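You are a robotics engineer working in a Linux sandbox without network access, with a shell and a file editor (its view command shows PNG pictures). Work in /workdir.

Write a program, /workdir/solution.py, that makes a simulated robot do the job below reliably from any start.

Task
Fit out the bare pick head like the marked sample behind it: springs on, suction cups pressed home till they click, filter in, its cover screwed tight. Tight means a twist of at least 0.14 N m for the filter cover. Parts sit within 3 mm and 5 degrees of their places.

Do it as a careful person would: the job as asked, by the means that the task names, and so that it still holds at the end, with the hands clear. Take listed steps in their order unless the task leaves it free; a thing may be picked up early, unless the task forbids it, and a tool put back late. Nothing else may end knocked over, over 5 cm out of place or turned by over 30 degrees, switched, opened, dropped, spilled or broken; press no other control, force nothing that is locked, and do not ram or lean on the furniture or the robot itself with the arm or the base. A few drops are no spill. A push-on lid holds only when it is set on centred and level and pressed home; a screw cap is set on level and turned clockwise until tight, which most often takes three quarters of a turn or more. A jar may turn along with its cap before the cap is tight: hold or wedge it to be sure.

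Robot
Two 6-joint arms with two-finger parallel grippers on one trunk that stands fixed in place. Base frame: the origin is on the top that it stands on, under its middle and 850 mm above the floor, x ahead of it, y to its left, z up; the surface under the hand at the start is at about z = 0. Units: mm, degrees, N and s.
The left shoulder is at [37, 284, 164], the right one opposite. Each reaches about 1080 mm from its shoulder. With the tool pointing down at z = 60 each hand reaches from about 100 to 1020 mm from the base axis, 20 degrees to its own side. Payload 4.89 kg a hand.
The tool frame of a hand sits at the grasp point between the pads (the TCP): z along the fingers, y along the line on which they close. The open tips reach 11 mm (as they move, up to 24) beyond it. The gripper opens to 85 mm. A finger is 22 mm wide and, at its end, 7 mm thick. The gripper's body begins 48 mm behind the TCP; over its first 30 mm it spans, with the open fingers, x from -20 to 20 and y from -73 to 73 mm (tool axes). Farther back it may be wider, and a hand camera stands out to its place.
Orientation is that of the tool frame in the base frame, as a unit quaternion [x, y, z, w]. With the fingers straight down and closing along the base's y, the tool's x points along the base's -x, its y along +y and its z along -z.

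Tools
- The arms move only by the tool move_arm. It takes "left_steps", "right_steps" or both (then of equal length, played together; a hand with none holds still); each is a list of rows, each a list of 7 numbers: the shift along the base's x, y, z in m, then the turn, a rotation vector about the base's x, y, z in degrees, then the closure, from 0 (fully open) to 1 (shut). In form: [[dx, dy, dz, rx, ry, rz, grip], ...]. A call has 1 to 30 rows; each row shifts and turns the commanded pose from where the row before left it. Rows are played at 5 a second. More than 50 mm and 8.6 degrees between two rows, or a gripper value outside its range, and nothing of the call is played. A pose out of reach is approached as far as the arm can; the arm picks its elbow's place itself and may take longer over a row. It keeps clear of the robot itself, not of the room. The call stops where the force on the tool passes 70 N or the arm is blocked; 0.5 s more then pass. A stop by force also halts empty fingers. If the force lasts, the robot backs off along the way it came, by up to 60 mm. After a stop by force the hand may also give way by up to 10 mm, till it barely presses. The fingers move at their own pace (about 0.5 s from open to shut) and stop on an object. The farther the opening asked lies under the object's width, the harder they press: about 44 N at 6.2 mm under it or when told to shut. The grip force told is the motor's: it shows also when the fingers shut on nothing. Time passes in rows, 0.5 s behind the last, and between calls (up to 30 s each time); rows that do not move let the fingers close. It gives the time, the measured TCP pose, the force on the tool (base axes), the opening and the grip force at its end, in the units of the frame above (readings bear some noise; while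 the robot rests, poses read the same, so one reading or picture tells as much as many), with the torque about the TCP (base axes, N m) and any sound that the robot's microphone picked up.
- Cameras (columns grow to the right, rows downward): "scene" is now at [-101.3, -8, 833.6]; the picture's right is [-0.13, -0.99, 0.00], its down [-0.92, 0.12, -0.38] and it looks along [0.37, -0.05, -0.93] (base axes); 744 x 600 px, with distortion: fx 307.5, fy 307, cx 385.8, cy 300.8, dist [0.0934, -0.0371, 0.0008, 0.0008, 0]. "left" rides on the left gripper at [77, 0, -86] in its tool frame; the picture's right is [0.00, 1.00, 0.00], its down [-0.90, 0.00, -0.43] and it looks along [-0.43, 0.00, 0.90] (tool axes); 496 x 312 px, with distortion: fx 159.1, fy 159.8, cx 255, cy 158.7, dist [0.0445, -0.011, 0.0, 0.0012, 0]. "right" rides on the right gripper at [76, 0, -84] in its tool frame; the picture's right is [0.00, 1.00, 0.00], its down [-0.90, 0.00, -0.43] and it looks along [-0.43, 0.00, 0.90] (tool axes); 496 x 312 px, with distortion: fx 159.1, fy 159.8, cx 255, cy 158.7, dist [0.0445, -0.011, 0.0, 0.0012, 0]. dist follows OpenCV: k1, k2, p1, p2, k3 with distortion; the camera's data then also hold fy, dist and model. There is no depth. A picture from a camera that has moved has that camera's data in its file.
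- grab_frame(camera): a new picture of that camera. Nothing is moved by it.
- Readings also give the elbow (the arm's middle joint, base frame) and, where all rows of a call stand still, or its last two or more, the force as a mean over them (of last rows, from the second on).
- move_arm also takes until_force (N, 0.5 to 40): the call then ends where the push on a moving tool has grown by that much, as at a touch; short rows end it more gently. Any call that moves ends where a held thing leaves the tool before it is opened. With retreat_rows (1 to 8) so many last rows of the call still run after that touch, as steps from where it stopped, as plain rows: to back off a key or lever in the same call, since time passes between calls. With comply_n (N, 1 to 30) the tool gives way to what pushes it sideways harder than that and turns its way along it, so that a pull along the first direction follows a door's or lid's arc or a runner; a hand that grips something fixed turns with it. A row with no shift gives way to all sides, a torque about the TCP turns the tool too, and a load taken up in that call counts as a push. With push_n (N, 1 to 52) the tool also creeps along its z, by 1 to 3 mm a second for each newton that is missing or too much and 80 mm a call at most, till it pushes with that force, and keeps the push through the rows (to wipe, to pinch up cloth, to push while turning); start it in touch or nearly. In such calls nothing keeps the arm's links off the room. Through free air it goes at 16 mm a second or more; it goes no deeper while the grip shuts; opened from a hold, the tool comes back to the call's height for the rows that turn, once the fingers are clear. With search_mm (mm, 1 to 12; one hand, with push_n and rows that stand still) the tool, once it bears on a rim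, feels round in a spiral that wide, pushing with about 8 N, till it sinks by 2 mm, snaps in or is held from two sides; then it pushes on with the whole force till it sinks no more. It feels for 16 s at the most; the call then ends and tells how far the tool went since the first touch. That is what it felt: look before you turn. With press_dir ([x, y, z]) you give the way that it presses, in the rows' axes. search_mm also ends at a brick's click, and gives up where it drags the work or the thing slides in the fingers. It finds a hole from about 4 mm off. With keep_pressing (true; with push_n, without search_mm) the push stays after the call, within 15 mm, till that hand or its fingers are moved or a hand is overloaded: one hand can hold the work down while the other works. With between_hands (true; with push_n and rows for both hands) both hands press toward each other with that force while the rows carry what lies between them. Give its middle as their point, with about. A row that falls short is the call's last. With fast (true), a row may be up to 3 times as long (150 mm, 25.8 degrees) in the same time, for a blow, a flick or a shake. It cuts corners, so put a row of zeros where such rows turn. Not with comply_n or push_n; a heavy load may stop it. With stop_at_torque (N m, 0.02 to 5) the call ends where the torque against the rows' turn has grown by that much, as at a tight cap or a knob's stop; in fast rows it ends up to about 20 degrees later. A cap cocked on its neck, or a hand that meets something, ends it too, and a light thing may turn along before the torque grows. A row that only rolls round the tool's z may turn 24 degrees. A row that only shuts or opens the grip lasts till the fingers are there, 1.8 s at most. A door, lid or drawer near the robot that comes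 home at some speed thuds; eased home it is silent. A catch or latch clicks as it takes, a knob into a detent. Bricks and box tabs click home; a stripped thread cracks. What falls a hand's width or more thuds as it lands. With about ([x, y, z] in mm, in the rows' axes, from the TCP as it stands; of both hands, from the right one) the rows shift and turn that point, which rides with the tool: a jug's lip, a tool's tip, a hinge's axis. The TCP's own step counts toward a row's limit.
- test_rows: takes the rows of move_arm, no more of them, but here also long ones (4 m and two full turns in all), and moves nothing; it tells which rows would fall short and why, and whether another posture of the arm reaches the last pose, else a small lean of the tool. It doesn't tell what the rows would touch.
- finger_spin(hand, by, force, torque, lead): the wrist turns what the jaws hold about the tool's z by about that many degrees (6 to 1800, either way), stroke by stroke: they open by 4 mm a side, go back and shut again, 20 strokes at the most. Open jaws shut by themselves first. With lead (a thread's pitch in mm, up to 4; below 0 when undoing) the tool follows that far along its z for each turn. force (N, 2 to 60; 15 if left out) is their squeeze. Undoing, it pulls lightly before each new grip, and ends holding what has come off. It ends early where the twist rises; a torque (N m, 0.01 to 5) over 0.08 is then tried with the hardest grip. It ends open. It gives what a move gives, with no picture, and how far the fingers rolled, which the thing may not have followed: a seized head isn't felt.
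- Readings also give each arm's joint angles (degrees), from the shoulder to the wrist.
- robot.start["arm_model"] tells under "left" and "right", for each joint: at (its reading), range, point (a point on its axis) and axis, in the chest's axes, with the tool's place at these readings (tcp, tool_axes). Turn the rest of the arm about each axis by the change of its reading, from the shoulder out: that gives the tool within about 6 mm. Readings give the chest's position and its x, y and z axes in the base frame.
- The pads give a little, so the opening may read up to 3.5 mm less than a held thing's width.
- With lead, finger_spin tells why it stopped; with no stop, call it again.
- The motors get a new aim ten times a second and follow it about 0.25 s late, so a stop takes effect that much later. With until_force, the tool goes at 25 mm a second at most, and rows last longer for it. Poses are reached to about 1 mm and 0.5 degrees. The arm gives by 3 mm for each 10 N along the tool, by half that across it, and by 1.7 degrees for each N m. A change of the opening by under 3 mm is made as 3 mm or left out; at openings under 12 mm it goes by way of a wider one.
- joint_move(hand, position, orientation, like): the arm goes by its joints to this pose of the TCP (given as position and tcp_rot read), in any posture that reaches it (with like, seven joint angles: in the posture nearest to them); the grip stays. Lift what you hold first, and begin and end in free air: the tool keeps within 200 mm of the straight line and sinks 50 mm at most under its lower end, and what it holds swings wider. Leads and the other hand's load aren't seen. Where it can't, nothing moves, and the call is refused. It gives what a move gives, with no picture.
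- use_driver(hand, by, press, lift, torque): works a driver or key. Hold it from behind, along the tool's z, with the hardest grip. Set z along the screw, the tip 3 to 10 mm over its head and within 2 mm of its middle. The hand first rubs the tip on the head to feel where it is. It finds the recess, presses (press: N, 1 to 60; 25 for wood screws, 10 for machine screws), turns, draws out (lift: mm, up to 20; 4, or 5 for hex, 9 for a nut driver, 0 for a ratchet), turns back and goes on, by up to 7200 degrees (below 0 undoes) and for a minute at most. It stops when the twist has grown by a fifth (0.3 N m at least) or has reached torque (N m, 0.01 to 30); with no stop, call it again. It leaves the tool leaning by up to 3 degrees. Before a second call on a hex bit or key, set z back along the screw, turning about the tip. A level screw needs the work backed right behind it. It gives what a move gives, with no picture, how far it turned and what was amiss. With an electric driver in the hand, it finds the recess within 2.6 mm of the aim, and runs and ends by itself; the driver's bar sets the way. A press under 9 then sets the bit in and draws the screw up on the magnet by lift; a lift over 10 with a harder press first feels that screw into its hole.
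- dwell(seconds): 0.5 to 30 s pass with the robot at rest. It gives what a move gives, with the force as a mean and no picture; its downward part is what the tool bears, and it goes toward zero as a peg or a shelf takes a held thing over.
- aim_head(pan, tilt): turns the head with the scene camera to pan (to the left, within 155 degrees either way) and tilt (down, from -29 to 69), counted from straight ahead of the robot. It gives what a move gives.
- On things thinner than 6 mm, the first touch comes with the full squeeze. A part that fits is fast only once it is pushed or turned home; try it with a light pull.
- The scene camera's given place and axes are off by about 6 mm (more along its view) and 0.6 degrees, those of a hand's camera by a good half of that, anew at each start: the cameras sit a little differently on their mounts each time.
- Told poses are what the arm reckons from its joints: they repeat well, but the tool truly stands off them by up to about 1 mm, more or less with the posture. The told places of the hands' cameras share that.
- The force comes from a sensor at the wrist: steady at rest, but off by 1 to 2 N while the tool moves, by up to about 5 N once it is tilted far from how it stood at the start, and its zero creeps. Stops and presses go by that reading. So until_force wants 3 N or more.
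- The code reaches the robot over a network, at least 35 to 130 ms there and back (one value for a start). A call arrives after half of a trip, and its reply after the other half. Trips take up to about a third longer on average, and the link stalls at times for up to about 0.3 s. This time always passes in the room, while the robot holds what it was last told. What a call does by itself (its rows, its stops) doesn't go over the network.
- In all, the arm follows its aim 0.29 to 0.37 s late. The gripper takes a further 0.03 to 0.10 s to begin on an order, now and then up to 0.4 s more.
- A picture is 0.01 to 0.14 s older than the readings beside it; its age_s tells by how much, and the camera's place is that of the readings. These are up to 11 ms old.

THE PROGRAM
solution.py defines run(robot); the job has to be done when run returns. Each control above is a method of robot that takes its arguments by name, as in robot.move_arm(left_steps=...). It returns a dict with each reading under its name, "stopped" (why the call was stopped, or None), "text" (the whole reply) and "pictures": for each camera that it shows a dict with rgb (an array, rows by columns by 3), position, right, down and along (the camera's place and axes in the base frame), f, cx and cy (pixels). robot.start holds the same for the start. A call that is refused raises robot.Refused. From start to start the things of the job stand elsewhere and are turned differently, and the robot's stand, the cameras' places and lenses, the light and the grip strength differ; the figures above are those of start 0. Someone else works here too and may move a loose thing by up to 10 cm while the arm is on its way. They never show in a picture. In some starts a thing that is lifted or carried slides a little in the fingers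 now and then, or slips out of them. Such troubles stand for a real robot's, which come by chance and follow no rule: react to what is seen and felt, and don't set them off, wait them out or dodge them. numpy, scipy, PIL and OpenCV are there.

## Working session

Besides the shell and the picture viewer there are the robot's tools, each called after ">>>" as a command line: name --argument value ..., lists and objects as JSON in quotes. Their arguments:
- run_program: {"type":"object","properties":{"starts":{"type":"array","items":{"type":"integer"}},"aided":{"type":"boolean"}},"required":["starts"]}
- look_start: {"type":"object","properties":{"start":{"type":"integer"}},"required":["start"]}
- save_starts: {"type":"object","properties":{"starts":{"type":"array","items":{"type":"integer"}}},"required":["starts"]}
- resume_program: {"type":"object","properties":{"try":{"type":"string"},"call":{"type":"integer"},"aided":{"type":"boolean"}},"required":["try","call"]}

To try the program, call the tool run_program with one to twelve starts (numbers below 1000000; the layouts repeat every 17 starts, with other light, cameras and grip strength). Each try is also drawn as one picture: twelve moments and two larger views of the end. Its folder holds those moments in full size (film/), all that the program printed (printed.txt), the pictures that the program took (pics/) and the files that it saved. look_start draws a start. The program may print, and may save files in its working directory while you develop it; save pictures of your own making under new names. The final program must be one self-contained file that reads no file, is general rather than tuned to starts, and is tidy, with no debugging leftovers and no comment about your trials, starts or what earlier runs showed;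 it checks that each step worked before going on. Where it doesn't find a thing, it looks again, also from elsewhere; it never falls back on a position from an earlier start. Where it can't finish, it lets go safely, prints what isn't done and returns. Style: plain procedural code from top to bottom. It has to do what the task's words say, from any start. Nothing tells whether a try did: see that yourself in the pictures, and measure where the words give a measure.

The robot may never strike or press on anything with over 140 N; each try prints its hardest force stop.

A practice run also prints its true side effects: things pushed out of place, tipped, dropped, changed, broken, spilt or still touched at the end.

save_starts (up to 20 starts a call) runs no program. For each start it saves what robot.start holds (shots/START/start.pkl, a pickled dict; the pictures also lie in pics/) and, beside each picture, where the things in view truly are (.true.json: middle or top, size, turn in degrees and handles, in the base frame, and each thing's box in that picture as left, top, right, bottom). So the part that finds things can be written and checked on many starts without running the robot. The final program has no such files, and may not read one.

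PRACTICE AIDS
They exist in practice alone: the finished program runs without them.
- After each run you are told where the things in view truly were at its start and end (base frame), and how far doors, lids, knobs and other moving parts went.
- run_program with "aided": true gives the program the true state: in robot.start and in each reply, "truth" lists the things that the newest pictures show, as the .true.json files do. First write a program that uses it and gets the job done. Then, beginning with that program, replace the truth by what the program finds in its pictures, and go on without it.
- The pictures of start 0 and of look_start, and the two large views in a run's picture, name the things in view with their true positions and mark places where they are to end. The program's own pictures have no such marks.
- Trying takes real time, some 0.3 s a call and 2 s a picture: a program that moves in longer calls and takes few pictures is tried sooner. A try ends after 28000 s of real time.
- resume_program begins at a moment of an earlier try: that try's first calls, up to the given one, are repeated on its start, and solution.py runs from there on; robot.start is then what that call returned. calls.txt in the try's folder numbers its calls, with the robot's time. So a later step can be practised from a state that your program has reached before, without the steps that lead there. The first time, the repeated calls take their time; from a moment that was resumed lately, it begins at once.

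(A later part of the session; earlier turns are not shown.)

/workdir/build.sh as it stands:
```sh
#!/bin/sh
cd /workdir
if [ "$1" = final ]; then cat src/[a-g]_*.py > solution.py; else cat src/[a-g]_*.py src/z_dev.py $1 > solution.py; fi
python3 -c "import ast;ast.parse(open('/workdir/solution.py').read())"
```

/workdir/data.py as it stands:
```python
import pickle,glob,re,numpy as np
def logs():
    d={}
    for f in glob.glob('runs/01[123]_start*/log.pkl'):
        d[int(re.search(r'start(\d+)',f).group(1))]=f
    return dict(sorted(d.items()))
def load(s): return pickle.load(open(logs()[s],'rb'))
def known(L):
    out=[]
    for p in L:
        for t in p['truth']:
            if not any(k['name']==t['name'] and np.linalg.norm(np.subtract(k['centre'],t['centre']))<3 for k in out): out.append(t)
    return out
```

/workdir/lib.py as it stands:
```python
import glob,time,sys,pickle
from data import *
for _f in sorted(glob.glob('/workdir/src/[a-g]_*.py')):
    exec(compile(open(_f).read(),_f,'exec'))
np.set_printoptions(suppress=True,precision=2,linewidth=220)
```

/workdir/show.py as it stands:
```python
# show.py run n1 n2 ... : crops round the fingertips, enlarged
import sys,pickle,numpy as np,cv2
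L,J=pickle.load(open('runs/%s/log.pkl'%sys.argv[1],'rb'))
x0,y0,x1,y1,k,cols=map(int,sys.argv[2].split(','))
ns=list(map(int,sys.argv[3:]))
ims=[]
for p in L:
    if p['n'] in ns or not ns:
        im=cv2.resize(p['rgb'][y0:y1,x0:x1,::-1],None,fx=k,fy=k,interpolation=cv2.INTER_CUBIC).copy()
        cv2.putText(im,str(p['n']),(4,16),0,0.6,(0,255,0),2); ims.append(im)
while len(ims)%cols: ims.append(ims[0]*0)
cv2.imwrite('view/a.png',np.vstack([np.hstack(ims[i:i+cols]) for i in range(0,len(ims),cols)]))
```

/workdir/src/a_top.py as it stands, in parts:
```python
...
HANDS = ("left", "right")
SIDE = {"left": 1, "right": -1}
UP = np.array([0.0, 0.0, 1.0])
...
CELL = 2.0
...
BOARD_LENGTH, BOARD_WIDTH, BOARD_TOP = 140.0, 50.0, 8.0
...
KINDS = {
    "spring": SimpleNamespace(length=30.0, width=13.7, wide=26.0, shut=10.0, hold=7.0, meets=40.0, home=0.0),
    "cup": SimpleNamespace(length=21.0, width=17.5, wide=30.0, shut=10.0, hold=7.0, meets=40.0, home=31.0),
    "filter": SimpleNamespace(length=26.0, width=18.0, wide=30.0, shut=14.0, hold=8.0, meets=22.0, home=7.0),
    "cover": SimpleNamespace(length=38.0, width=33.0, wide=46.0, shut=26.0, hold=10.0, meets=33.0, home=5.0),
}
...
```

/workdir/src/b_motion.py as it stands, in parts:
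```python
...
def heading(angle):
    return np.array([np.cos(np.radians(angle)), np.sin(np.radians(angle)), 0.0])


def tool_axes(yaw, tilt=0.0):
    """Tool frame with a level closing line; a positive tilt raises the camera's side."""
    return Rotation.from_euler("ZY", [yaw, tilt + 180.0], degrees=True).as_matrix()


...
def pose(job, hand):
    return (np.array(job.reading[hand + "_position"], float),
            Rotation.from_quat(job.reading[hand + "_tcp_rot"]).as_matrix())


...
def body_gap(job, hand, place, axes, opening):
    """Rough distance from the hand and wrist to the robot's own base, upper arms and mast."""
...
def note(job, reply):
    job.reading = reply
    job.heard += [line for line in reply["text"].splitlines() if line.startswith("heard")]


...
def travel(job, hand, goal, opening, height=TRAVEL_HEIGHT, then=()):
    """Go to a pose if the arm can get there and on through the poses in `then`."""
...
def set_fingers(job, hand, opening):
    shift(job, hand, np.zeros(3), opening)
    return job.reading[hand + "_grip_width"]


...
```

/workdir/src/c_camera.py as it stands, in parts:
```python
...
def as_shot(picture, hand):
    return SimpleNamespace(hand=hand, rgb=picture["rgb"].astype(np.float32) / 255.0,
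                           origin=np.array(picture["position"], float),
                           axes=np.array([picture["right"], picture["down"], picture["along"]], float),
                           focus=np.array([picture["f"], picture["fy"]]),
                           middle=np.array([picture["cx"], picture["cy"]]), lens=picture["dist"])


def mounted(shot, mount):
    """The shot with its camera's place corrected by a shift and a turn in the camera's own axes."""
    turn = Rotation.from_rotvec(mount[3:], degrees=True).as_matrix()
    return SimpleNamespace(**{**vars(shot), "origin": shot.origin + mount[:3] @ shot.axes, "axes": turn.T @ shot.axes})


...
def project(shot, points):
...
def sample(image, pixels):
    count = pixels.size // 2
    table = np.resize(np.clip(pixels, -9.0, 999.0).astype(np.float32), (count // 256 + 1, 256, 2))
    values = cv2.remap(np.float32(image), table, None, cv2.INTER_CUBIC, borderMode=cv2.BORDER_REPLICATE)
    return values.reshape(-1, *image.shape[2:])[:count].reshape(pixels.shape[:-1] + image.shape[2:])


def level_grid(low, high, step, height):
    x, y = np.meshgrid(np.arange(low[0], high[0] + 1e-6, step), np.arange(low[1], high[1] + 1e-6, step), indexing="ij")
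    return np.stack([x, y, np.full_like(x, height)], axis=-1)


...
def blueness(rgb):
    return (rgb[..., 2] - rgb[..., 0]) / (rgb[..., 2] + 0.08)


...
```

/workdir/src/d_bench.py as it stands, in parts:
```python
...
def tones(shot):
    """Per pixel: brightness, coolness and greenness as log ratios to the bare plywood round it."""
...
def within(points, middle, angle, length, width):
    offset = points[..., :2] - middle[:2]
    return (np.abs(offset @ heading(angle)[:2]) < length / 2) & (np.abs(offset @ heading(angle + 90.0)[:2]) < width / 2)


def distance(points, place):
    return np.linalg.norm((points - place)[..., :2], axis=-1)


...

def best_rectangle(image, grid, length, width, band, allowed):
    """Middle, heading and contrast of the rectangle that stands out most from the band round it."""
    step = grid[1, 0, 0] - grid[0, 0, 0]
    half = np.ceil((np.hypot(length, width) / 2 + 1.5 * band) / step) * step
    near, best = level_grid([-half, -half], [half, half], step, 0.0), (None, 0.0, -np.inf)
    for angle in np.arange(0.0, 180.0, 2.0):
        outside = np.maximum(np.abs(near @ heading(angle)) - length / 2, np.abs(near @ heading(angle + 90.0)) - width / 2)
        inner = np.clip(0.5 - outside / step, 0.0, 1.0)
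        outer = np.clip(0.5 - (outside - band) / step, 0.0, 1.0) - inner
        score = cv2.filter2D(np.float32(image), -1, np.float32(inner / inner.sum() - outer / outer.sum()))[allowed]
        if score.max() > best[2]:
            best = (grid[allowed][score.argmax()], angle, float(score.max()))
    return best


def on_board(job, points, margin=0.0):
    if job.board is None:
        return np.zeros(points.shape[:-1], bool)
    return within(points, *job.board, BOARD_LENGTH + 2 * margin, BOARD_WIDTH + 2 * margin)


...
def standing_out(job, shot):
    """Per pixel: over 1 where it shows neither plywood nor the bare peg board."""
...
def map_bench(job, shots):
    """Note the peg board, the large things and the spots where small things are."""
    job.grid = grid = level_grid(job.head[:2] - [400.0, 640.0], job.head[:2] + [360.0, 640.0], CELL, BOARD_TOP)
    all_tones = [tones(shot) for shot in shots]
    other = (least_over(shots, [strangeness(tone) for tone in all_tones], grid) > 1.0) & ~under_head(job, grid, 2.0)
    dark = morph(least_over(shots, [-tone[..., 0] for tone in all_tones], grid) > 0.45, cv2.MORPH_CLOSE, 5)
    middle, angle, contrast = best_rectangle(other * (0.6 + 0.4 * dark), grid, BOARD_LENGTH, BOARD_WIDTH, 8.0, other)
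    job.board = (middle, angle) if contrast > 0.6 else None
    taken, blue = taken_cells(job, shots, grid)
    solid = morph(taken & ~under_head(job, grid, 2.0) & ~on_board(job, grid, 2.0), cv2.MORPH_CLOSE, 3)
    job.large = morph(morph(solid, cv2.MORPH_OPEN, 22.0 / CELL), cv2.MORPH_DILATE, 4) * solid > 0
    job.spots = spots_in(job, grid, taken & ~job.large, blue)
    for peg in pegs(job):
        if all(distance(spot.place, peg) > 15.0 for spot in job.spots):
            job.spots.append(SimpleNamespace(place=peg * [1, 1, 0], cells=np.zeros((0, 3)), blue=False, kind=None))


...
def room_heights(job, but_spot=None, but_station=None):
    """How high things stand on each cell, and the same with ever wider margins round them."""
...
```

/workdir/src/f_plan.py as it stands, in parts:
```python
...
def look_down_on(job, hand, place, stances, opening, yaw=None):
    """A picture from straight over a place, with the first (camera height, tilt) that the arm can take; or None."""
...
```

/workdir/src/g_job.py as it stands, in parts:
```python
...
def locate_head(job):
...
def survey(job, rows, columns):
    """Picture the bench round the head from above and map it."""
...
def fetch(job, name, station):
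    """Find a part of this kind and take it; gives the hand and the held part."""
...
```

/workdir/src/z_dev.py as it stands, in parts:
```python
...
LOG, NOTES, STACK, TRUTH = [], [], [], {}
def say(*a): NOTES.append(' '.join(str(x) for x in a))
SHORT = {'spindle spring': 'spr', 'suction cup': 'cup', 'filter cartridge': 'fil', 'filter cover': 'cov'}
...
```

```bash
cd /workdir && grep -v -e carry -e press_home runs/018_start29/notes.txt | cut -c1-330 | sed -n 1,32p; python show.py 018_start29 155,60,355,220,2,4 $(python - <<'E'
import pickle
L,J=pickle.load(open('/workdir/runs/018_start29/log.pkl','rb'))
print(*[p['n'] for p in L if 78<p['n']<115 or 185<p['n']<200])
E
)
```

```text
  #5-32 t35 calibrate left -> None [-0.4  0.8  4.6  0.2 -0.3 -0.2] [274.3 299.8  28.   90.1 199.1  43.8]
  #61-67 t72 calibrate right -> None [0. 0. 0. 0. 0. 0.] [274.3 299.8  28.   90.1 199.1  43.8]
 #5-78 t92 survey (110.0 300.0) [-400. -240.  -80.   80.  240.  400.] -> None board ([268.3 539.8   8. ] 98.0) spots [(70, -333, 1032), (108, 3, 408), (121, 684, 372), (268, 539, 176), (275, 653, 216), (337, 392, 200), (353, 228, 428), (361, 44, 944), (363, 120, 444), (274, 495, 0), (262, 584, 0)]
 #78-81 t105 inspect left -> True <spring [269.  540.7  23. ] [0. 0. 1.]> at [269.  540.7]
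 #81-95 t127 pick left <spring <spring [269.  540.7  23. ] [0. 0. 1.]>> -> <spring [ 0.2  0.  24.3] 0.0> w 13.3 F 6 yaw 60 tilt -0
     # 98 true in hand spr [ 0.6  0.2 26.2] tilt 0 model [ 0.2  0.  24.3]
 #97-106 t143 lower_onto left <spring [ 0.2  0.  24.3] 0.0> 78.0 -> True feet [1.2] share 1.00
 #109-112 t151 inspect left -> True <spring [276.6 654.5  15. ] [0. 0. 1.]> at [276.6 654.5]
 #112-119 t162 pick left <spring <spring [276.6 654.5  15. ] [0. 0. 1.]>> -> <spring [ 0.6 -0.  23.4] 0.0> w 13.9 F 22 yaw 75 tilt -0
     # 122 true in hand spr [ 0.9 -0.2 20.9] tilt 0 model [ 0.6 -0.  23.4]
 #121-131 t181 lower_onto left <spring [ 0.6 -0.  23.4] 0.0> 26.0 -> True feet [-2.7] share 1.00
 #134-137 t188 inspect left -> True <spring [338.  392.8  15. ] [0. 0. 1.]> at [338.  392.8]
 #137-148 t205 pick left <spring <spring [338.  392.8  15. ] [0. 0. 1.]>> -> <spring [ 0.3 -0.  24.3] 0.0> w 13.6 F 22 yaw 0 tilt 0
     # 151 true in hand spr [ 0.   0.3 24.7] tilt 0 model [ 0.3 -0.  24.3]
 #150-159 t222 lower_onto left <spring [ 0.3 -0.  24.3] 0.0> -26.0 -> True feet [-0.2] share 1.00
 #162-165 t229 inspect left -> True <cup [353.7 228.4  10.5] [0. 0. 1.]> at [353.7 228.4]
 #165-173 t243 pick left <cup <cup [353.7 228.4  10.5] [0. 0. 1.]>> -> <cup [ 0.7  0.  20.3] 0.0> w 13.6 F 9 yaw -15 tilt -0
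     # 176 true in hand cup [ 0.1 -0.3 19.5] tilt 0 model [ 0.7  0.  20.3]
 #175-184 t256 lower_onto left <cup [ 0.7  0.  20.3] 0.0> 78.0 -> True feet [30.2] share 1.00
 #188-191 t266 inspect left -> True <cup [363.2 120.6  10.5] [0. 0. 1.]> at [363.2 120.6]
  # 199 pick RAISED Mishap('the fingers did not get hold of the cup')
 #199-233 t309 survey (110.0 300.0) [-400. -240.  -80.   80.  240.  400.] -> None board ([268.3 539.8   8. ] 98.0) spots [(70, -333, 956), (108, 3, 448), (122, 684, 360), (350, 177, 424), (361, 44, 964), (399, 141, 88), (274, 495, 0), (268, 539, 0), (262, 584, 0)]
 #233-236 t320 inspect left -> True <cup [350.1 178.1  10.5] [0. 0. 1.]> at [350.1 178.1]
 #236-243 t333 pick left <cup <cup [350.1 178.1  10.5] [0. 0. 1.]>> -> <cup [ 0.6 -0.  20.2] 0.0> w 13.6 F 9 yaw -0 tilt -0
     # 246 true in hand cup [-0.5 -0.5 18.9] tilt 1 model [ 0.6 -0.  20.2]
 #245-254 t345 lower_onto left <cup [ 0.6 -0.  20.2] 0.0> 26.0 -> True feet [29.8] share 1.00
 #258-261 t356 inspect left -> True <cup [109.1   4.3  10.5] [0. 0. 1.]> at [109.1   4.3]
 #261-270 t373 pick left <cup <cup [109.1   4.3  10.5] [0. 0. 1.]>> -> <cup [ 0.1  0.  21. ] 0.0> w 13.6 F 9 yaw -150 tilt 0
     # 273 true in hand cup [ 0.4  0.6 20. ] tilt 0 model [ 0.1  0.  21. ]
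 #272-281 t388 lower_onto left <cup [ 0.1  0.  21. ] 0.0> -26.0 -> True feet [30.6] share 0.92
 #285-288 t399 inspect left -> True <filter [122.9 684.6  13. ] [0. 0. 1.]> at [122.9 684.6]
 #288-295 t415 pick left <filter <filter [122.9 684.6  13. ] [0. 0. 1.]>> -> <filter [ 0.8  0.  21.1] 0.0> w 17.7 F 22 yaw 105 tilt 0
```

View /workdir/view/a.png

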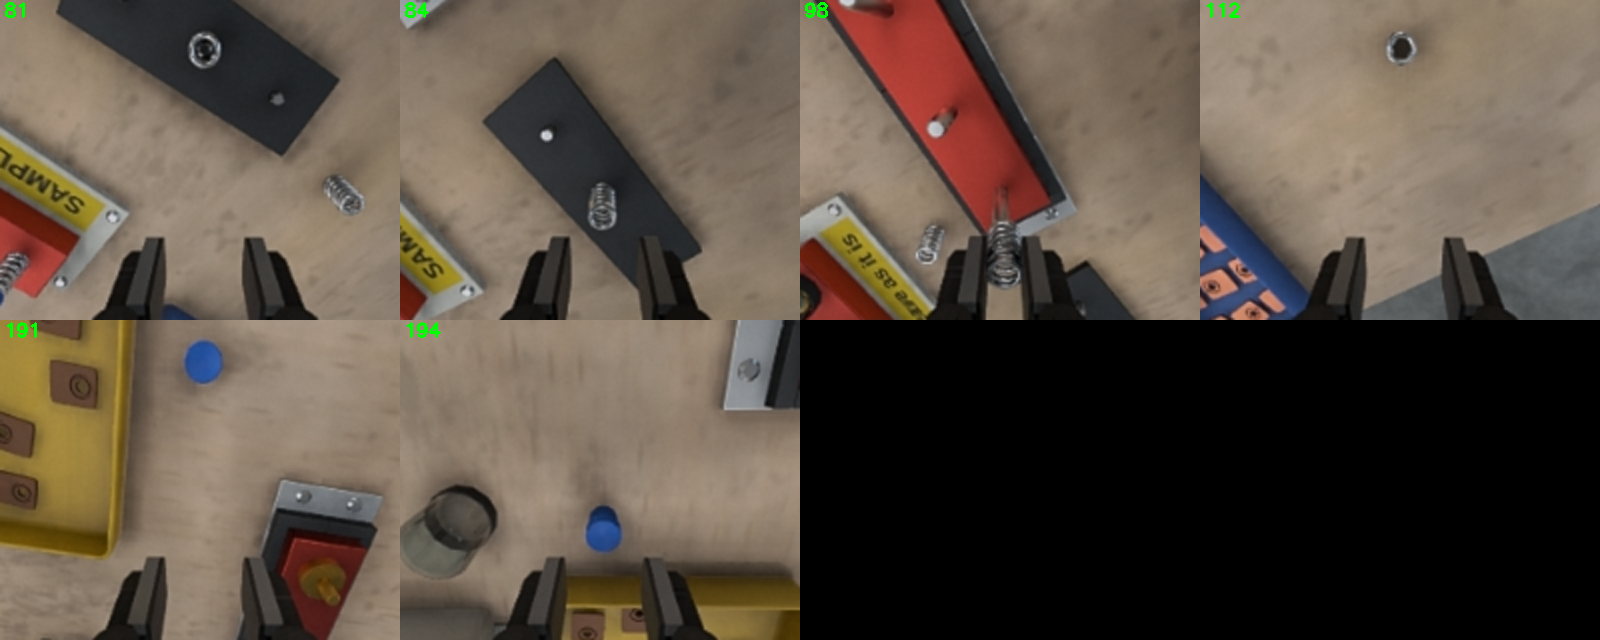

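```bash
cd /workdir && cat > e2.py <<'E'
def _run(robot):
    job = SimpleNamespace(robot=robot, reading=robot.start, heard=[], active="left", board=None, spots=[], feet=[],
                          mounts={hand: np.zeros(6) for hand in HANDS}, blocks={}, tried=dict.fromkeys(HANDS, False),
                          bases={hand: np.add(robot.start["arm_model"][hand]["point"][0], robot.start["chest position"]) for hand in HANDS})
    locate_head(job)
    job.grid = level_grid([0.0, 0.0], [CELL, CELL], CELL, 0.0)
    job.large = np.zeros((2, 2), bool)
    survey(job, (110.0, 300.0), np.arange(-400.0, 401.0, 160.0))
    rng = np.random.default_rng(int(robot.start['left_position'][0] * 10))
    for name in ('cover', 'cup', 'cup', 'cup', 'filter', 'spring'):
        try:
            hand, held = fetch(job, name, 78.0)
        except Mishap as m:
            say(m); continue
        kind = KINDS[name]
        free = ndimage.distance_transform_edt(room_heights(job)[0] < 1) * CELL
        free[(distance(job.grid, job.bases[hand]) < 290) | (job.grid[..., 0] < 120) | (job.grid[..., 0] > 380) | (np.abs(job.grid[..., 1] - 150 * SIDE[hand]) > 220)] = 0
        place = job.grid[np.unravel_index(free.argmax(), free.shape)] * [1, 1, 0]
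        tilt = rng.choice([0, 0, 40, 75])
        yaw = np.degrees(np.arctan2(*(place - job.bases[hand])[1::-1])) + (150 if tilt else 0) * -SIDE[hand]
        for yaw in yaw + np.array([0, 40, -40, 80, -80, 120, -120]):
            if body_gap(job, hand, place + 150 * UP, tool_axes(yaw, tilt), 30) > 10 and travel(job, hand, (place + 150 * UP, tool_axes(yaw, tilt)), kind.shut): break
        else: say('no pose')
        at = pose(job, hand)[0]
        set_fingers(job, hand, kind.wide)
        note(job, robot.dwell(seconds=3.0))
        shot = look_down_on(job, hand, place, [(286.0, 0.0), (286.0, 25.0)], 30.0)
        known = [t for t in LOG[-1]['truth'] if SHORT.get(t['name']) == name[:3] and all(distance(s.place, np.array(t['centre'])) > 8 for s in job.spots)]
        t = min(known, key=lambda t: distance(np.array(t['centre']), at), default=None)
        say('DROP', name, 'tilt', tilt, 'from', at, '->', t and (t['centre'], t['tilt'], t['yaw'], t['size']), t and 'rolled %.0f' % distance(np.array(t['centre']), at), job.heard[-2:])
        job.heard = []
        if t:
            c = np.array(t['centre']) * [1, 1, 0]
            STACK.append('dropped')
            for st in ([(190.0, 0.0), (165.0, 25.0), (200.0, 25.0)], [(160.0, 0.0), (165.0, 25.0)]):
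                look_down_on(job, hand, c + np.r_[rng.normal(0, 1.5, 2), 0], st, 30.0, yaw=rng.uniform(-90, 90)); LOG[-1]['part'] = t
            STACK.pop()
            job.spots.append(SimpleNamespace(place=c, cells=job.grid[distance(job.grid, c) < 16], blue=False, kind='other'))
E
./build.sh e2.py
```

```text
(no output)
```

>>> run_program --starts '[39,42,44,30]' --aided true

```text
start 39: the program ran to its end; ended at 306 s after 234 calls; force stops 0; side effects: none; picture: runs/019_start39/film.png
truly, at the start (base frame, mm): spindle spring middle [331.0, 257.0, 23.0], turned -96.0 degrees; spindle spring middle [309.0, 227.0, 23.0], turned -78.0 degrees; spindle spring middle [233.0, 150.0, 15.0], turned -71.0 degrees; filter cartridge middle [150.0, 7.0, 13.0], turned 173.0 degrees; suction cup middle [207.0, -198.0, 10.0], turned -53.0 degrees; suction cup middle [279.0, -241.0, 10.0], turned -82.0 degrees; suction cup middle [262.0, -163.0, 10.0], turned 55.0 degrees; filter cover middle [186.0, -121.0, 19.0], turned -106.0 degrees; main switch middle [528.0, -295.0, 66.0], turned to 90.0 degrees (shut 0.0, open 90.0); start button middle [462.0, -295.0, 62.0], slid to -0.0 (shut 0.0, open 4.0); speed dial middle [528.0, -375.0, 66.0], turned to 0.0 degrees (shut -60.0, open 60.0); stop button middle [462.0, -375.0, 62.0], slid to -0.0 (shut 0.0, open 4.0); copper contact middle [500.0, 354.0, 5.0], turned 81.0 degrees; copper contact middle [470.0, 354.0, 5.0], turned 97.0 degrees; copper contact middle [440.0, 356.0, 5.0], turned 81.0 degrees; copper contact middle [500.0, 388.0, 5.0], turned -95.0 degrees
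truly, at the end (base frame, mm): spindle spring middle [146.0, -26.0, 15.0], turned -134.0 degrees; filter cartridge middle [143.0, 90.0, 9.0], turned 84.0 degrees; suction cup middle [333.0, -320.0, 10.0], turned -33.0 degrees; suction cup middle [274.0, -222.0, 10.0], turned -88.0 degrees; suction cup middle [169.0, -150.0, 10.0], turned 75.0 degrees; filter cover middle [80.0, -119.0, 19.0], turned 166.0 degrees; bare pick head middle [275.0, 0.0, 37.0], turned -90.0 degrees; peg board middle [327.0, 212.0, 9.0], turned -96.0 degrees; tarnished contact middle [465.0, -91.0, 5.0], turned -95.0 degrees; tarnished contact middle [430.0, -157.0, 5.0], turned -90.0 degrees; yellow rework tray middle [450.0, -140.0, 14.0], turned -90.0 degrees; tarnished contact middle [465.0, -125.0, 5.0], turned 80.0 degrees; tarnished contact middle [438.0, -189.0, 5.0], turned 86.0 degrees; start button middle [462.0, -295.0, 62.0], slid to -0.0 (shut 0.0, open 4.0); emergency stop middle [460.0, -560.0, 78.0], slid to 0.0 (shut 0.0, open 8.0); parts scale tare button middle [394.0, -995.0, 19.0], slid to -0.0 (shut 0.0, open 2.0)
truly, parts that move: main switch turns from 0 (shut) to 90 (open) degrees: 90 at the start, 90 to 90 on the way, 90 at the end; start button slides from 0 (shut) to 4 (open) mm: -0 at the start, -0 to -0 on the way, -0 at the end; speed dial turns from -60 (shut) to 60 (open) degrees: 0 at the start, 0 to 0 on the way, 0 at the end; stop button slides from 0 (shut) to 4 (open) mm: -0 at the start, -0 to -0 on the way, -0 at the end; emergency stop slides from 0 (shut) to 8 (open) mm: 0 at the start, 0 to 0 on the way, 0 at the end; zero button slides from 0 (shut) to 4 (open) mm: -0 at the start, -0 to -0 on the way, -0 at the end; direction switch turns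 from -45 (shut) to 45 (open) degrees: 45 at the start, 45 to 45 on the way, 45 at the end; hood lamp switch turns from 0 (shut) to 90 (open) degrees: 90 at the start, 90 to 90 on the way, 90 at the end

start 42: the program ran to its end; ended at 277 s after 213 calls; force stops 0; side effects: none; picture: runs/019_start42/film.png
truly, at the start (base frame, mm): spindle spring middle [192.0, 263.0, 15.0], turned 158.0 degrees; spindle spring middle [179.0, 153.0, 23.0], turned -74.0 degrees; spindle spring middle [184.0, 101.0, 23.0], turned 10.0 degrees; filter cartridge middle [266.0, 317.0, 13.0], turned -126.0 degrees; suction cup middle [306.0, -218.0, 10.0], turned -68.0 degrees; suction cup middle [97.0, -180.0, 10.0], turned -72.0 degrees; suction cup middle [240.0, -239.0, 10.0], turned -101.0 degrees; filter cover middle [166.0, -189.0, 19.0], turned 68.0 degrees; speed dial middle [528.0, -375.0, 66.0], turned to 0.0 degrees (shut -60.0, open 60.0); direction switch middle [528.0, -455.0, 66.0], turned to 45.0 degrees (shut -45.0, open 45.0); main switch middle [528.0, -295.0, 66.0], turned to 90.0 degrees (shut 0.0, open 90.0); hood lamp switch middle [528.0, -560.0, 66.0], turned to 90.0 degrees (shut 0.0, open 90.0); stop button middle [462.0, -375.0, 62.0], slid to -0.0 (shut 0.0, open 4.0); zero button middle [462.0, -455.0, 62.0], slid to -0.0 (shut 0.0, open 4.0); start button middle [462.0, -295.0, 62.0], slid to -0.0 (shut 0.0, open 4.0); black plastic tray middle [731.0, 50.0, 11.0], turned -91.0 degrees
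truly, at the end (base frame, mm): spindle spring middle [192.0, 263.0, 15.0], turned 158.0 degrees; spindle spring middle [179.0, 153.0, 23.0], turned -74.0 degrees; spindle spring middle [284.0, 236.0, 15.0], turned -5.0 degrees; filter cartridge middle [344.0, 158.0, 13.0], turned 136.0 degrees; suction cup middle [140.0, -14.0, 8.0], turned -5.0 degrees; suction cup middle [20.0, -224.0, 10.0], turned -59.0 degrees; suction cup middle [287.0, -242.0, 10.0], turned -45.0 degrees; filter cover middle [212.0, -71.0, 19.0], turned 58.0 degrees; copper contact middle [440.0, 356.0, 5.0], turned 81.0 degrees; copper contact middle [440.0, 390.0, 5.0], turned -92.0 degrees; peg board middle [179.0, 153.0, 9.0], turned -74.0 degrees; copper contact middle [440.0, 421.0, 5.0], turned 86.0 degrees; copper contact middle [470.0, 354.0, 5.0], turned 97.0 degrees; copper contact middle [470.0, 389.0, 5.0], turned -81.0 degrees; blue parts tray middle [470.0, 405.0, 14.0], turned -90.0 degrees; copper contact middle [440.0, 453.0, 5.0], turned -84.0 degrees
truly, parts that move: speed dial turns from -60 (shut) to 60 (open) degrees: 0 at the start, 0 to 0 on the way, 0 at the end; direction switch turns from -45 (shut) to 45 (open) degrees: 45 at the start, 45 to 45 on the way, 45 at the end; main switch turns from 0 (shut) to 90 (open) degrees: 90 at the start, 90 to 90 on the way, 90 at the end; hood lamp switch turns from 0 (shut) to 90 (open) degrees: 90 at the start, 90 to 90 on the way, 90 at the end; stop button slides from 0 (shut) to 4 (open) mm: -0 at the start, -0 to -0 on the way, -0 at the end; zero button slides from 0 (shut) to 4 (open) mm: -0 at the start, -0 to -0 on the way, -0 at the end; start button slides from 0 (shut) to 4 (open) mm: -0 at the start, -0 to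 -0 on the way, -0 at the end; emergency stop slides from 0 (shut) to 8 (open) mm: 0 at the start, 0 to 0 on the way, 0 at the end

start 44: the program ran to its end; ended at 296 s after 220 calls; force stops 0; side effects: none; picture: runs/019_start44/film.png
truly, at the start (base frame, mm): spindle spring middle [203.0, 246.0, 15.0], turned -108.0 degrees; spindle spring middle [290.0, 269.0, 23.0], turned -90.0 degrees; spindle spring middle [289.0, 224.0, 23.0], turned -90.0 degrees; filter cartridge middle [51.0, 109.0, 13.0], turned 48.0 degrees; suction cup middle [348.0, -201.0, 10.0], turned -104.0 degrees; suction cup middle [91.0, -106.0, 10.0], turned 2.0 degrees; suction cup middle [271.0, -241.0, 10.0], turned -127.0 degrees; filter cover middle [352.0, -147.0, 19.0], turned -65.0 degrees; main switch middle [528.0, -295.0, 66.0], turned to 90.0 degrees (shut 0.0, open 90.0); start button middle [462.0, -295.0, 62.0], slid to -0.0 (shut 0.0, open 4.0); speed dial middle [528.0, -375.0, 66.0], turned to 0.0 degrees (shut -60.0, open 60.0); stop button middle [462.0, -375.0, 62.0], slid to -0.0 (shut 0.0, open 4.0); direction switch middle [528.0, -455.0, 66.0], turned to 45.0 degrees (shut -45.0, open 45.0); tarnished contact middle [438.0, -189.0, 5.0], turned 86.0 degrees; zero button middle [462.0, -455.0, 62.0], slid to -0.0 (shut 0.0, open 4.0); yellow rework tray middle [450.0, -140.0, 14.0], turned -90.0 degrees
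truly, at the end (base frame, mm): spindle spring middle [203.0, 246.0, 15.0], turned -108.0 degrees; spindle spring middle [290.0, 269.0, 23.0], turned -90.0 degrees; spindle spring middle [116.0, 170.0, 7.0], turned 75.0 degrees; filter cartridge middle [139.0, -127.0, 13.0], turned -136.0 degrees; suction cup middle [145.0, 54.0, 10.0], turned -27.0 degrees; suction cup middle [304.0, -262.0, 10.0], turned 43.0 degrees; suction cup middle [205.0, -166.0, 10.0], turned 29.0 degrees; filter cover middle [350.0, -54.0, 19.0], turned -74.0 degrees; peg board middle [290.0, 269.0, 9.0], turned -90.0 degrees; bare pick head middle [275.0, 0.0, 37.0], turned -90.0 degrees; copper contact middle [440.0, 356.0, 5.0], turned 81.0 degrees; copper contact middle [470.0, 354.0, 5.0], turned 97.0 degrees; copper contact middle [470.0, 389.0, 5.0], turned -81.0 degrees; blue parts tray middle [470.0, 405.0, 14.0], turned -90.0 degrees; copper contact middle [500.0, 354.0, 5.0], turned 81.0 degrees; copper contact middle [440.0, 453.0, 5.0], turned -84.0 degrees
truly, parts that move: main switch turns from 0 (shut) to 90 (open) degrees: 90 at the start, 90 to 90 on the way, 90 at the end; start button slides from 0 (shut) to 4 (open) mm: -0 at the start, -0 to -0 on the way, -0 at the end; speed dial turns from -60 (shut) to 60 (open) degrees: 0 at the start, 0 to 0 on the way, 0 at the end; stop button slides from 0 (shut) to 4 (open) mm: -0 at the start, -0 to -0 on the way, -0 at the end; direction switch turns from -45 (shut) to 45 (open) degrees: 45 at the start, 45 to 45 on the way, 45 at the end; zero button slides from 0 (shut) to 4 (open) mm: -0 at the start, -0 to -0 on the way, -0 at the end; emergency stop slides from 0 (shut) to 8 (open) mm: 0 at the start, 0 to 0 on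 the way, 0 at the end; hood lamp switch turns from 0 (shut) to 90 (open) degrees: 90 at the start, 90 to 90 on the way, 90 at the end

start 30: the program ran to its end; ended at 354 s after 258 calls; force stops 0; side effects: none; picture: runs/019_start30/film.png
truly, at the start (base frame, mm): spindle spring middle [83.0, 246.0, 23.0], turned -54.0 degrees; spindle spring middle [121.0, 222.0, 23.0], turned 21.0 degrees; spindle spring middle [149.0, 157.0, 23.0], turned 46.0 degrees; filter cartridge middle [243.0, 254.0, 13.0], turned 32.0 degrees; suction cup middle [151.0, -6.0, 10.0], turned -87.0 degrees; suction cup middle [99.0, -58.0, 10.0], turned -81.0 degrees; suction cup middle [128.0, -220.0, 10.0], turned 144.0 degrees; filter cover middle [340.0, -44.0, 19.0], turned 48.0 degrees; copper contact middle [500.0, 454.0, 5.0], turned 81.0 degrees; copper contact middle [470.0, 454.0, 5.0], turned 97.0 degrees; copper contact middle [440.0, 456.0, 5.0], turned 81.0 degrees; tarnished contact middle [465.0, 9.0, 5.0], turned -95.0 degrees; copper contact middle [500.0, 488.0, 5.0], turned -95.0 degrees; tarnished contact middle [465.0, -25.0, 5.0], turned 80.0 degrees; yellow rework tray middle [450.0, -40.0, 14.0], turned -90.0 degrees; copper contact middle [470.0, 489.0, 5.0], turned -81.0 degrees
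truly, at the end (base frame, mm): spindle spring middle [83.0, 246.0, 23.0], turned -54.0 degrees; spindle spring middle [121.0, 222.0, 23.0], turned 21.0 degrees; spindle spring middle [133.0, 54.0, 15.0], turned 12.0 degrees; filter cartridge middle [129.0, -166.0, 9.0], turned 22.0 degrees; suction cup middle [81.0, -158.0, 8.0], turned -141.0 degrees; suction cup middle [209.0, -11.0, 8.0], turned 163.0 degrees; suction cup middle [351.0, -224.0, 8.0], turned 135.0 degrees; filter cover middle [275.0, -168.0, 17.0], turned -105.0 degrees; bare pick head middle [275.0, 100.0, 37.0], turned -90.0 degrees; peg board middle [109.0, 210.0, 9.0], turned -54.0 degrees; tarnished contact middle [465.0, 9.0, 5.0], turned -95.0 degrees; tarnished contact middle [430.0, -57.0, 5.0], turned -90.0 degrees; yellow rework tray middle [450.0, -40.0, 14.0], turned -90.0 degrees; tarnished contact middle [465.0, -25.0, 5.0], turned 80.0 degrees; tarnished contact middle [438.0, -89.0, 5.0], turned 86.0 degrees; parts scale tare button middle [394.0, -895.0, 19.0], slid to -0.0 (shut 0.0, open 2.0)
truly, parts that move: start button slides from 0 (shut) to 4 (open) mm: -0 at the start, -0 to -0 on the way, -0 at the end; main switch turns from 0 (shut) to 90 (open) degrees: 90 at the start, 90 to 90 on the way, 90 at the end; stop button slides from 0 (shut) to 4 (open) mm: -0 at the start, -0 to -0 on the way, -0 at the end; speed dial turns from -60 (shut) to 60 (open) degrees: 0 at the start, 0 to 0 on the way, 0 at the end; zero button slides from 0 (shut) to 4 (open) mm: -0 at the start, -0 to -0 on the way, -0 at the end; emergency stop slides from 0 (shut) to 8 (open) mm: 0 at the start, 0 to 0 on the way, 0 at the end; direction switch turns from -45 (shut) to 45 (open) degrees: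 45 at the start, 45 to 45 on the way, 45 at the end; hood lamp switch turns from 0 (shut) to 90 (open) degrees: 90 at the start, 90 to 90 on the way, 90 at the end
```

```bash
cd /workdir && grep -h -e DROP -e RAISED -e Error -e 'no pose' runs/019*/notes.txt | cut -c1-200
```

```text
DROP cover tilt 40 from [ 267.6 -164.9  150.4] -> ([275.0, -168.0, 17.0], 90, -105.0, [33.0, 33.0, 38.0]) rolled 8 ['heard: thud']
DROP cup tilt 40 from [ 173.7 -116.6  149.6] -> ([209.0, -11.0, 8.0], 87, 163.0, [18.0, 18.0, 21.0]) rolled 111 ['heard: thud']
DROP cup tilt 75 from [ 129.7 -101.7  150.7] -> ([81.0, -158.0, 8.0], 86, -141.0, [18.0, 18.0, 21.0]) rolled 74 ['heard: thud']
DROP cup tilt 0 from [ 309.4 -270.8  149.3] -> ([351.0, -224.0, 8.0], 86, 135.0, [18.0, 18.0, 21.0]) rolled 63 ['heard: thud']
DROP filter tilt 40 from [127.3 -68.9 149.9] -> ([129.0, -166.0, 9.0], 90, 22.0, [18.0, 17.0, 26.0]) rolled 97 ['heard: thud']
DROP spring tilt 0 from [133.8  53.  150.1] -> ([133.0, 54.0, 15.0], 0, 12.0, [14.0, 13.0, 30.0]) rolled 1 []
DROP cover tilt 40 from [ 130.6 -108.4  150.4] -> ([80.0, -119.0, 19.0], 180, 166.0, [33.0, 33.0, 38.0]) rolled 52 []
DROP cup tilt 0 from [ 332.5 -320.4  150. ] -> ([333.0, -320.0, 10.0], 0, -33.0, [18.0, 18.0, 21.0]) rolled 1 ['heard: thud']
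DROP cup tilt 0 from [ 168.8 -150.1  149.5] -> ([169.0, -150.0, 10.0], 0, 75.0, [18.0, 18.0, 21.0]) rolled 0 ['heard: thud']
DROP cup tilt 0 from [ 273.5 -222.1  149.4] -> ([274.0, -222.0, 10.0], 0, -88.0, [18.0, 18.0, 21.0]) rolled 1 []
DROP filter tilt 40 from [131.8  97.5 150.3] -> ([143.0, 90.0, 9.0], 90, 84.0, [18.0, 17.0, 26.0]) rolled 13 ['heard: thud']
DROP spring tilt 0 from [146.3 -26.2 150. ] -> ([146.0, -26.0, 15.0], 0, -134.0, [14.0, 13.0, 30.0]) rolled 0 ['heard: thud']
DROP cover tilt 0 from [142.  -74.2 149.9] -> ([212.0, -71.0, 19.0], 180, 58.0, [33.0, 33.0, 38.0]) rolled 70 ['heard: thud']
DROP cup tilt 0 from [139.8  -0.1 150.2] -> ([140.0, -14.0, 8.0], 86, -5.0, [18.0, 18.0, 21.0]) rolled 14 []
DROP cup tilt 0 from [ 289.  -240.5  150.4] -> ([287.0, -242.0, 10.0], 0, -45.0, [18.0, 18.0, 21.0]) rolled 2 ['heard: thud']
  # 161 pick RAISED Mishap('the cup is no longer where it was')
DROP filter tilt 0 from [277.9 215.9 149.9] -> ([344.0, 158.0, 13.0], 180, 136.0, [18.0, 17.0, 26.0]) rolled 88 ['heard: thud']
DROP spring tilt 0 from [284.2 236.  149.7] -> ([284.0, 236.0, 15.0], 0, -5.0, [14.0, 13.0, 30.0]) rolled 0 ['heard: thud']
  # 94 pick RAISED Mishap('the cover is no longer where it was')
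DROP cup tilt 0 from [145.   53.4 150.6] -> ([145.0, 54.0, 10.0], 0, -27.0, [18.0, 18.0, 21.0]) rolled 1 ['heard: thud']
DROP cup tilt 40 from [ 303.8 -261.6  150.1] -> ([205.0, -166.0, 10.0], 0, 29.0, [18.0, 18.0, 21.0]) rolled 137 ['heard: thud']
DROP cup tilt 0 from [ 303.8 -262.4  149.9] -> ([304.0, -262.0, 10.0], 0, 43.0, [18.0, 18.0, 21.0]) rolled 0 ['heard: thud']
DROP filter tilt 40 from [142.2 -65.5 149.8] -> ([139.0, -127.0, 13.0], 180, -136.0, [18.0, 17.0, 26.0]) rolled 62 ['heard: thud']
DROP spring tilt 40 from [165.8 148.8 149.1] -> ([116.0, 170.0, 7.0], 90, 75.0, [14.0, 13.0, 30.0]) rolled 54 ['heard: thud']
```

```bash
cd /workdir && cat > dropped.py <<'E'
from lib import *
def dropped(pat='runs/019*'):
    for d in sorted(glob.glob(pat)):
        L,J=pickle.load(open(d+'/log.pkl','rb'))
        job=SimpleNamespace(**J); job.grid=level_grid(job.head[:2] - [400.0, 640.0], job.head[:2] + [360.0, 640.0], CELL, BOARD_TOP)
        for p in L:
            if 'part' in p: yield d,job,p,mounted(as_shot(p,p['hand']),job.mounts[p['hand']])
E
cat > t_a.py <<'E'
from dropped import *
ims=[]
for d,job,p,sh in dropped():
    t=p['part']
    if t['tilt']==0 or sh.origin[2]>175: continue
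    c=np.array(t['centre'])
    g=level_grid(c[:2]-36,c[:2]+36,0.25,c[2])
    im=np.uint8(np.clip(sample(sh.rgb,project(sh,g)),0,1)[::-1,::-1,::-1]*255).copy()
    cv2.putText(im,'%s %d %d h%d'%(t['name'][-6:],t['tilt'],t['yaw'],sh.origin[2]),(3,14),0,0.5,(0,0,255),1)
    ims.append(im)
while len(ims)%5: ims.append(ims[0]*0)
cv2.imwrite('view/a.png',np.vstack([np.hstack(ims[i:i+5]) for i in range(0,len(ims),5)]))
E
python t_a.py
```

```text
(no output)
```

View /workdir/view/a.png

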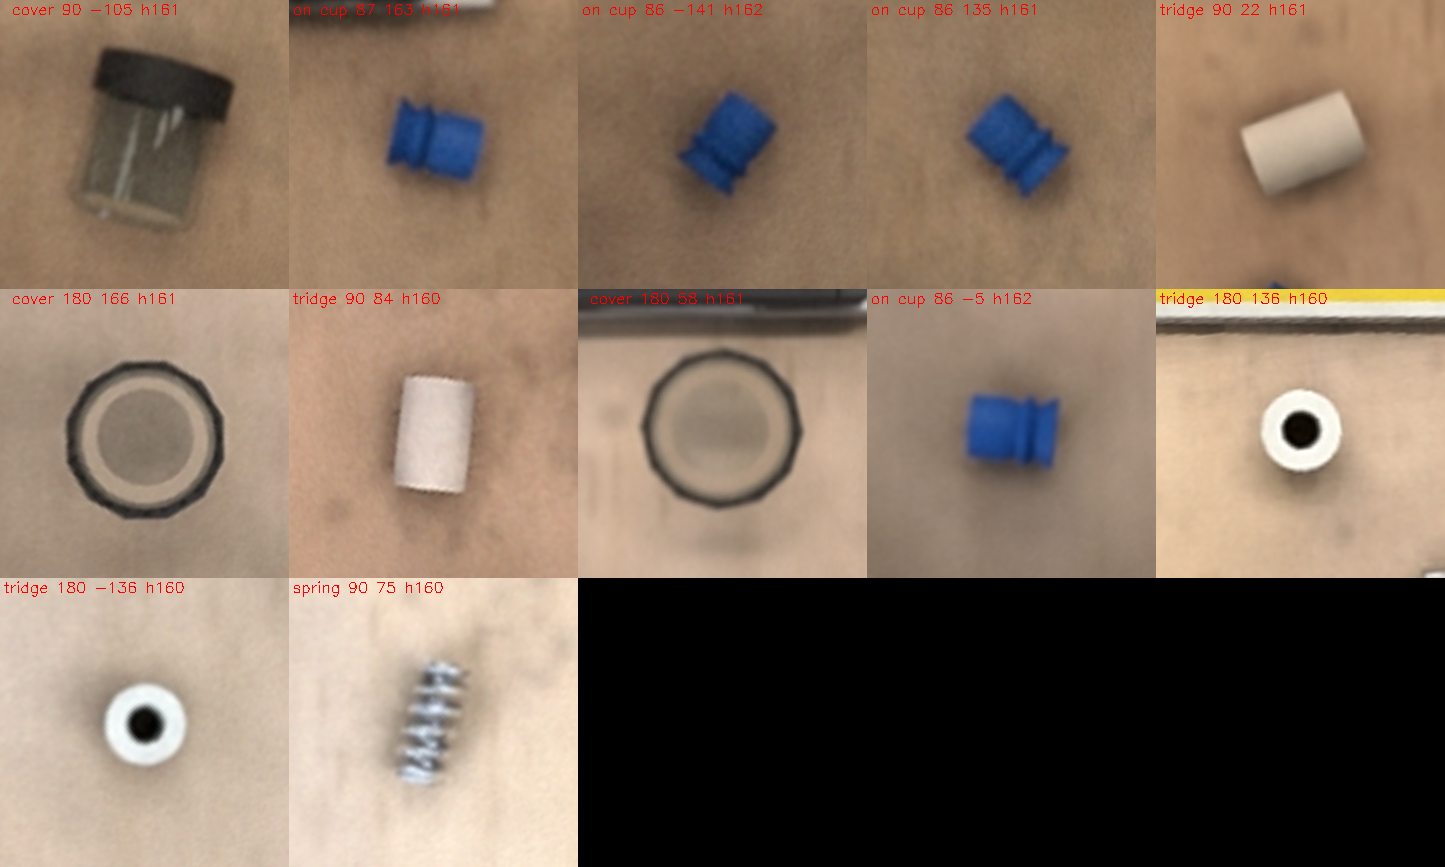

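```bash
cd /workdir && python - <<'E'
s=open('src/d_bench.py').read()
old=s[s.index('def best_rectangle'):s.index('def on_board')]
new='''def best_outline(image, grid, profile, band, allowed):
    """Middle, heading and contrast of the shape, given as (along, half width), that stands out most round about."""
    step, (along, half_width) = grid[1, 0, 0] - grid[0, 0, 0], np.transpose(profile)
    half = np.ceil((np.hypot(along[-1], half_width.max()) + 1.5 * band) / step) * step
    near, best = level_grid([-half, -half], [half, half], step, 0.0), (None, 0.0, -np.inf)
    for angle in np.arange(0.0, 360.0 if np.ptp(half_width) else 180.0, 2.0):
        ahead, aside = near @ heading(angle), near @ heading(angle + 90.0)
        outside = np.maximum(np.abs(ahead) - along[-1], np.abs(aside) - np.interp(ahead, along, half_width))
        inner = np.clip(0.5 - outside / step, 0.0, 1.0)
        outer = np.clip(0.5 - (outside - band) / step, 0.0, 1.0) - inner
        score = cv2.filter2D(np.float32(image), -1, np.float32(inner / inner.sum() - outer / outer.sum()))[allowed]
        if score.max() > best[2]:
            best = (grid[allowed][score.argmax()], angle, float(score.max()))
    return best


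'''
s=s.replace(old,new)
s=s.replace("best_rectangle(other * (0.6 + 0.4 * dark), grid, BOARD_LENGTH, BOARD_WIDTH, 8.0, other)","best_outline(other * (0.6 + 0.4 * dark), grid, [(way * BOARD_LENGTH / 2, BOARD_WIDTH / 2) for way in (-1, 1)], 8.0, other)")
open('src/d_bench.py','w').write(s)
E
cat > t_a.py <<'E'
from dropped import *
PROF={'spring':[(-15,6.8),(15,6.8)],'filter':[(-13,8.8),(13,8.8)],'cup':[(-10.5,7.6),(0.5,7.6),(1.5,6.6),(3.5,8.4),(5.8,6.6),(10.5,9.0)],'cover':[(-19,16.5),(-9,16.5),(-8.9,14.2),(19,14.2)]}
ims=[]
for d,job,p,sh in dropped():
    t=p['part']
    if not 45<t['tilt']<135: continue
    c=np.array(t['centre']); out=''
    tone=tones(sh); so=standing_out(job,sh)
    for k,prof in PROF.items():
        g=level_grid(c[:2]-40,c[:2]+40,0.5,KINDS[k].width/2); px=project(sh,g)
        img={'cup':blueness(sh.rgb)/0.6,'cover':-tone[...,0]/0.7}.get(k,so/2)
        im=np.clip(sample(img,px),0,1)
        m,a,con=best_outline(im,g,prof,3.0,distance(g,c)<9)
        out+=' | %s %.2f'%(k,con)
        if k[:3]==t['name'].split()[-1][:3] or (k=='filter' and 'cart' in t['name']):
            inside=within(g,m,a,KINDS[k].length*0.8,KINDS[k].width*0.6); T=sample(tone,px)[inside]
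            m2,a2,con2=best_outline(im,g,[(-u,v) for u,v in prof[::-1]],3.0,distance(g,c)<9)
            out+=' <%s ang %d tone %s sd %.2f>'%(np.round((m-c)[:2],1),a,T.mean(0),T[:,0].std())
            ims.append(np.uint8(im[::-1,::-1]*255))
    print(t['name'][-6:],int(sh.origin[2]),t['yaw'],out)
while len(ims)%8: ims.append(ims[0]*0)
cv2.imwrite('view/a.png',np.vstack([np.hstack(ims[i:i+8]) for i in range(0,len(ims),8)]))
E
time python t_a.py
```

```text
 cover 192 -105.0  | spring 0.35 | filter 0.30 | cup 0.00 | cover 0.42 <[ 8.5 -2. ] ang 70 tone [-0.64  0.2   0.02] sd 0.33>
 cover 161 -105.0  | spring 0.37 | filter 0.31 | cup 0.00 | cover 0.50 <[ 8. -4.] ang 260 tone [-0.64  0.2   0.01] sd 0.30>
on cup 190 163.0  | spring 0.53 | filter 0.63 | cup 0.81 <[ 1.  -0.5] ang 76 tone [-0.53  1.47  0.07] sd 0.14> | cover 0.28
on cup 161 163.0  | spring 0.54 | filter 0.68 | cup 0.83 <[ 0.5 -0.5] ang 76 tone [-0.48  1.5   0.08] sd 0.16> | cover 0.26
on cup 191 -141.0  | spring 0.51 | filter 0.61 | cup 0.81 <[ 0.5 -1.5] ang 144 tone [-0.62  1.5   0.09] sd 0.13> | cover 0.31
on cup 162 -141.0  | spring 0.51 | filter 0.65 | cup 0.83 <[ 0.5 -1.5] ang 142 tone [-0.57  1.54  0.11] sd 0.13> | cover 0.29
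on cup 190 135.0  | spring 0.53 | filter 0.65 | cup 0.82 <[ 0. -1.] ang 226 tone [-0.56  1.54  0.09] sd 0.11> | cover 0.30
on cup 161 135.0  | spring 0.53 | filter 0.71 | cup 0.85 <[ 0.  -1.5] ang 226 tone [-0.54  1.53  0.09] sd 0.10> | cover 0.29
tridge 189 22.0  | spring 0.49 | filter 0.48 <[ 0.5 -0.5] ang 112 tone [0.29 0.23 0.02] sd 0.06> | cup 0.00 | cover 0.06
tridge 161 22.0  | spring 0.57 | filter 0.54 <[ 0.5 -1. ] ang 112 tone [0.31 0.23 0.02] sd 0.08> | cup 0.00 | cover 0.08
tridge 192 84.0  | spring 0.56 | filter 0.59 <[-0.5  0.5] ang 174 tone [0.29 0.24 0.01] sd 0.04> | cup 0.00 | cover 0.09
tridge 160 84.0  | spring 0.58 | filter 0.65 <[0. 0.] ang 174 tone [0.36 0.24 0.01] sd 0.03> | cup 0.00 | cover 0.06
on cup 191 -5.0  | spring 0.54 | filter 0.63 | cup 0.83 <[0.5 0. ] ang 264 tone [-0.59  1.5   0.1 ] sd 0.13> | cover 0.32
on cup 162 -5.0  | spring 0.54 | filter 0.68 | cup 0.84 <[1. 0.] ang 264 tone [-0.55  1.53  0.11] sd 0.12> | cover 0.29
spring 191 75.0  | spring 0.68 <[0. 1.] ang 166 tone [-0.24  0.21 -0.01] sd 0.16> | filter 0.47 | cup 0.03 | cover 0.18
spring 160 75.0  | spring 0.66 <[0.  1.5] ang 168 tone [-0.26  0.22 -0.  ] sd 0.17> | filter 0.48 | cup 0.04 | cover 0.18
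real	0m47.709s
user	0m46.739s
sys	0m0.357s
```

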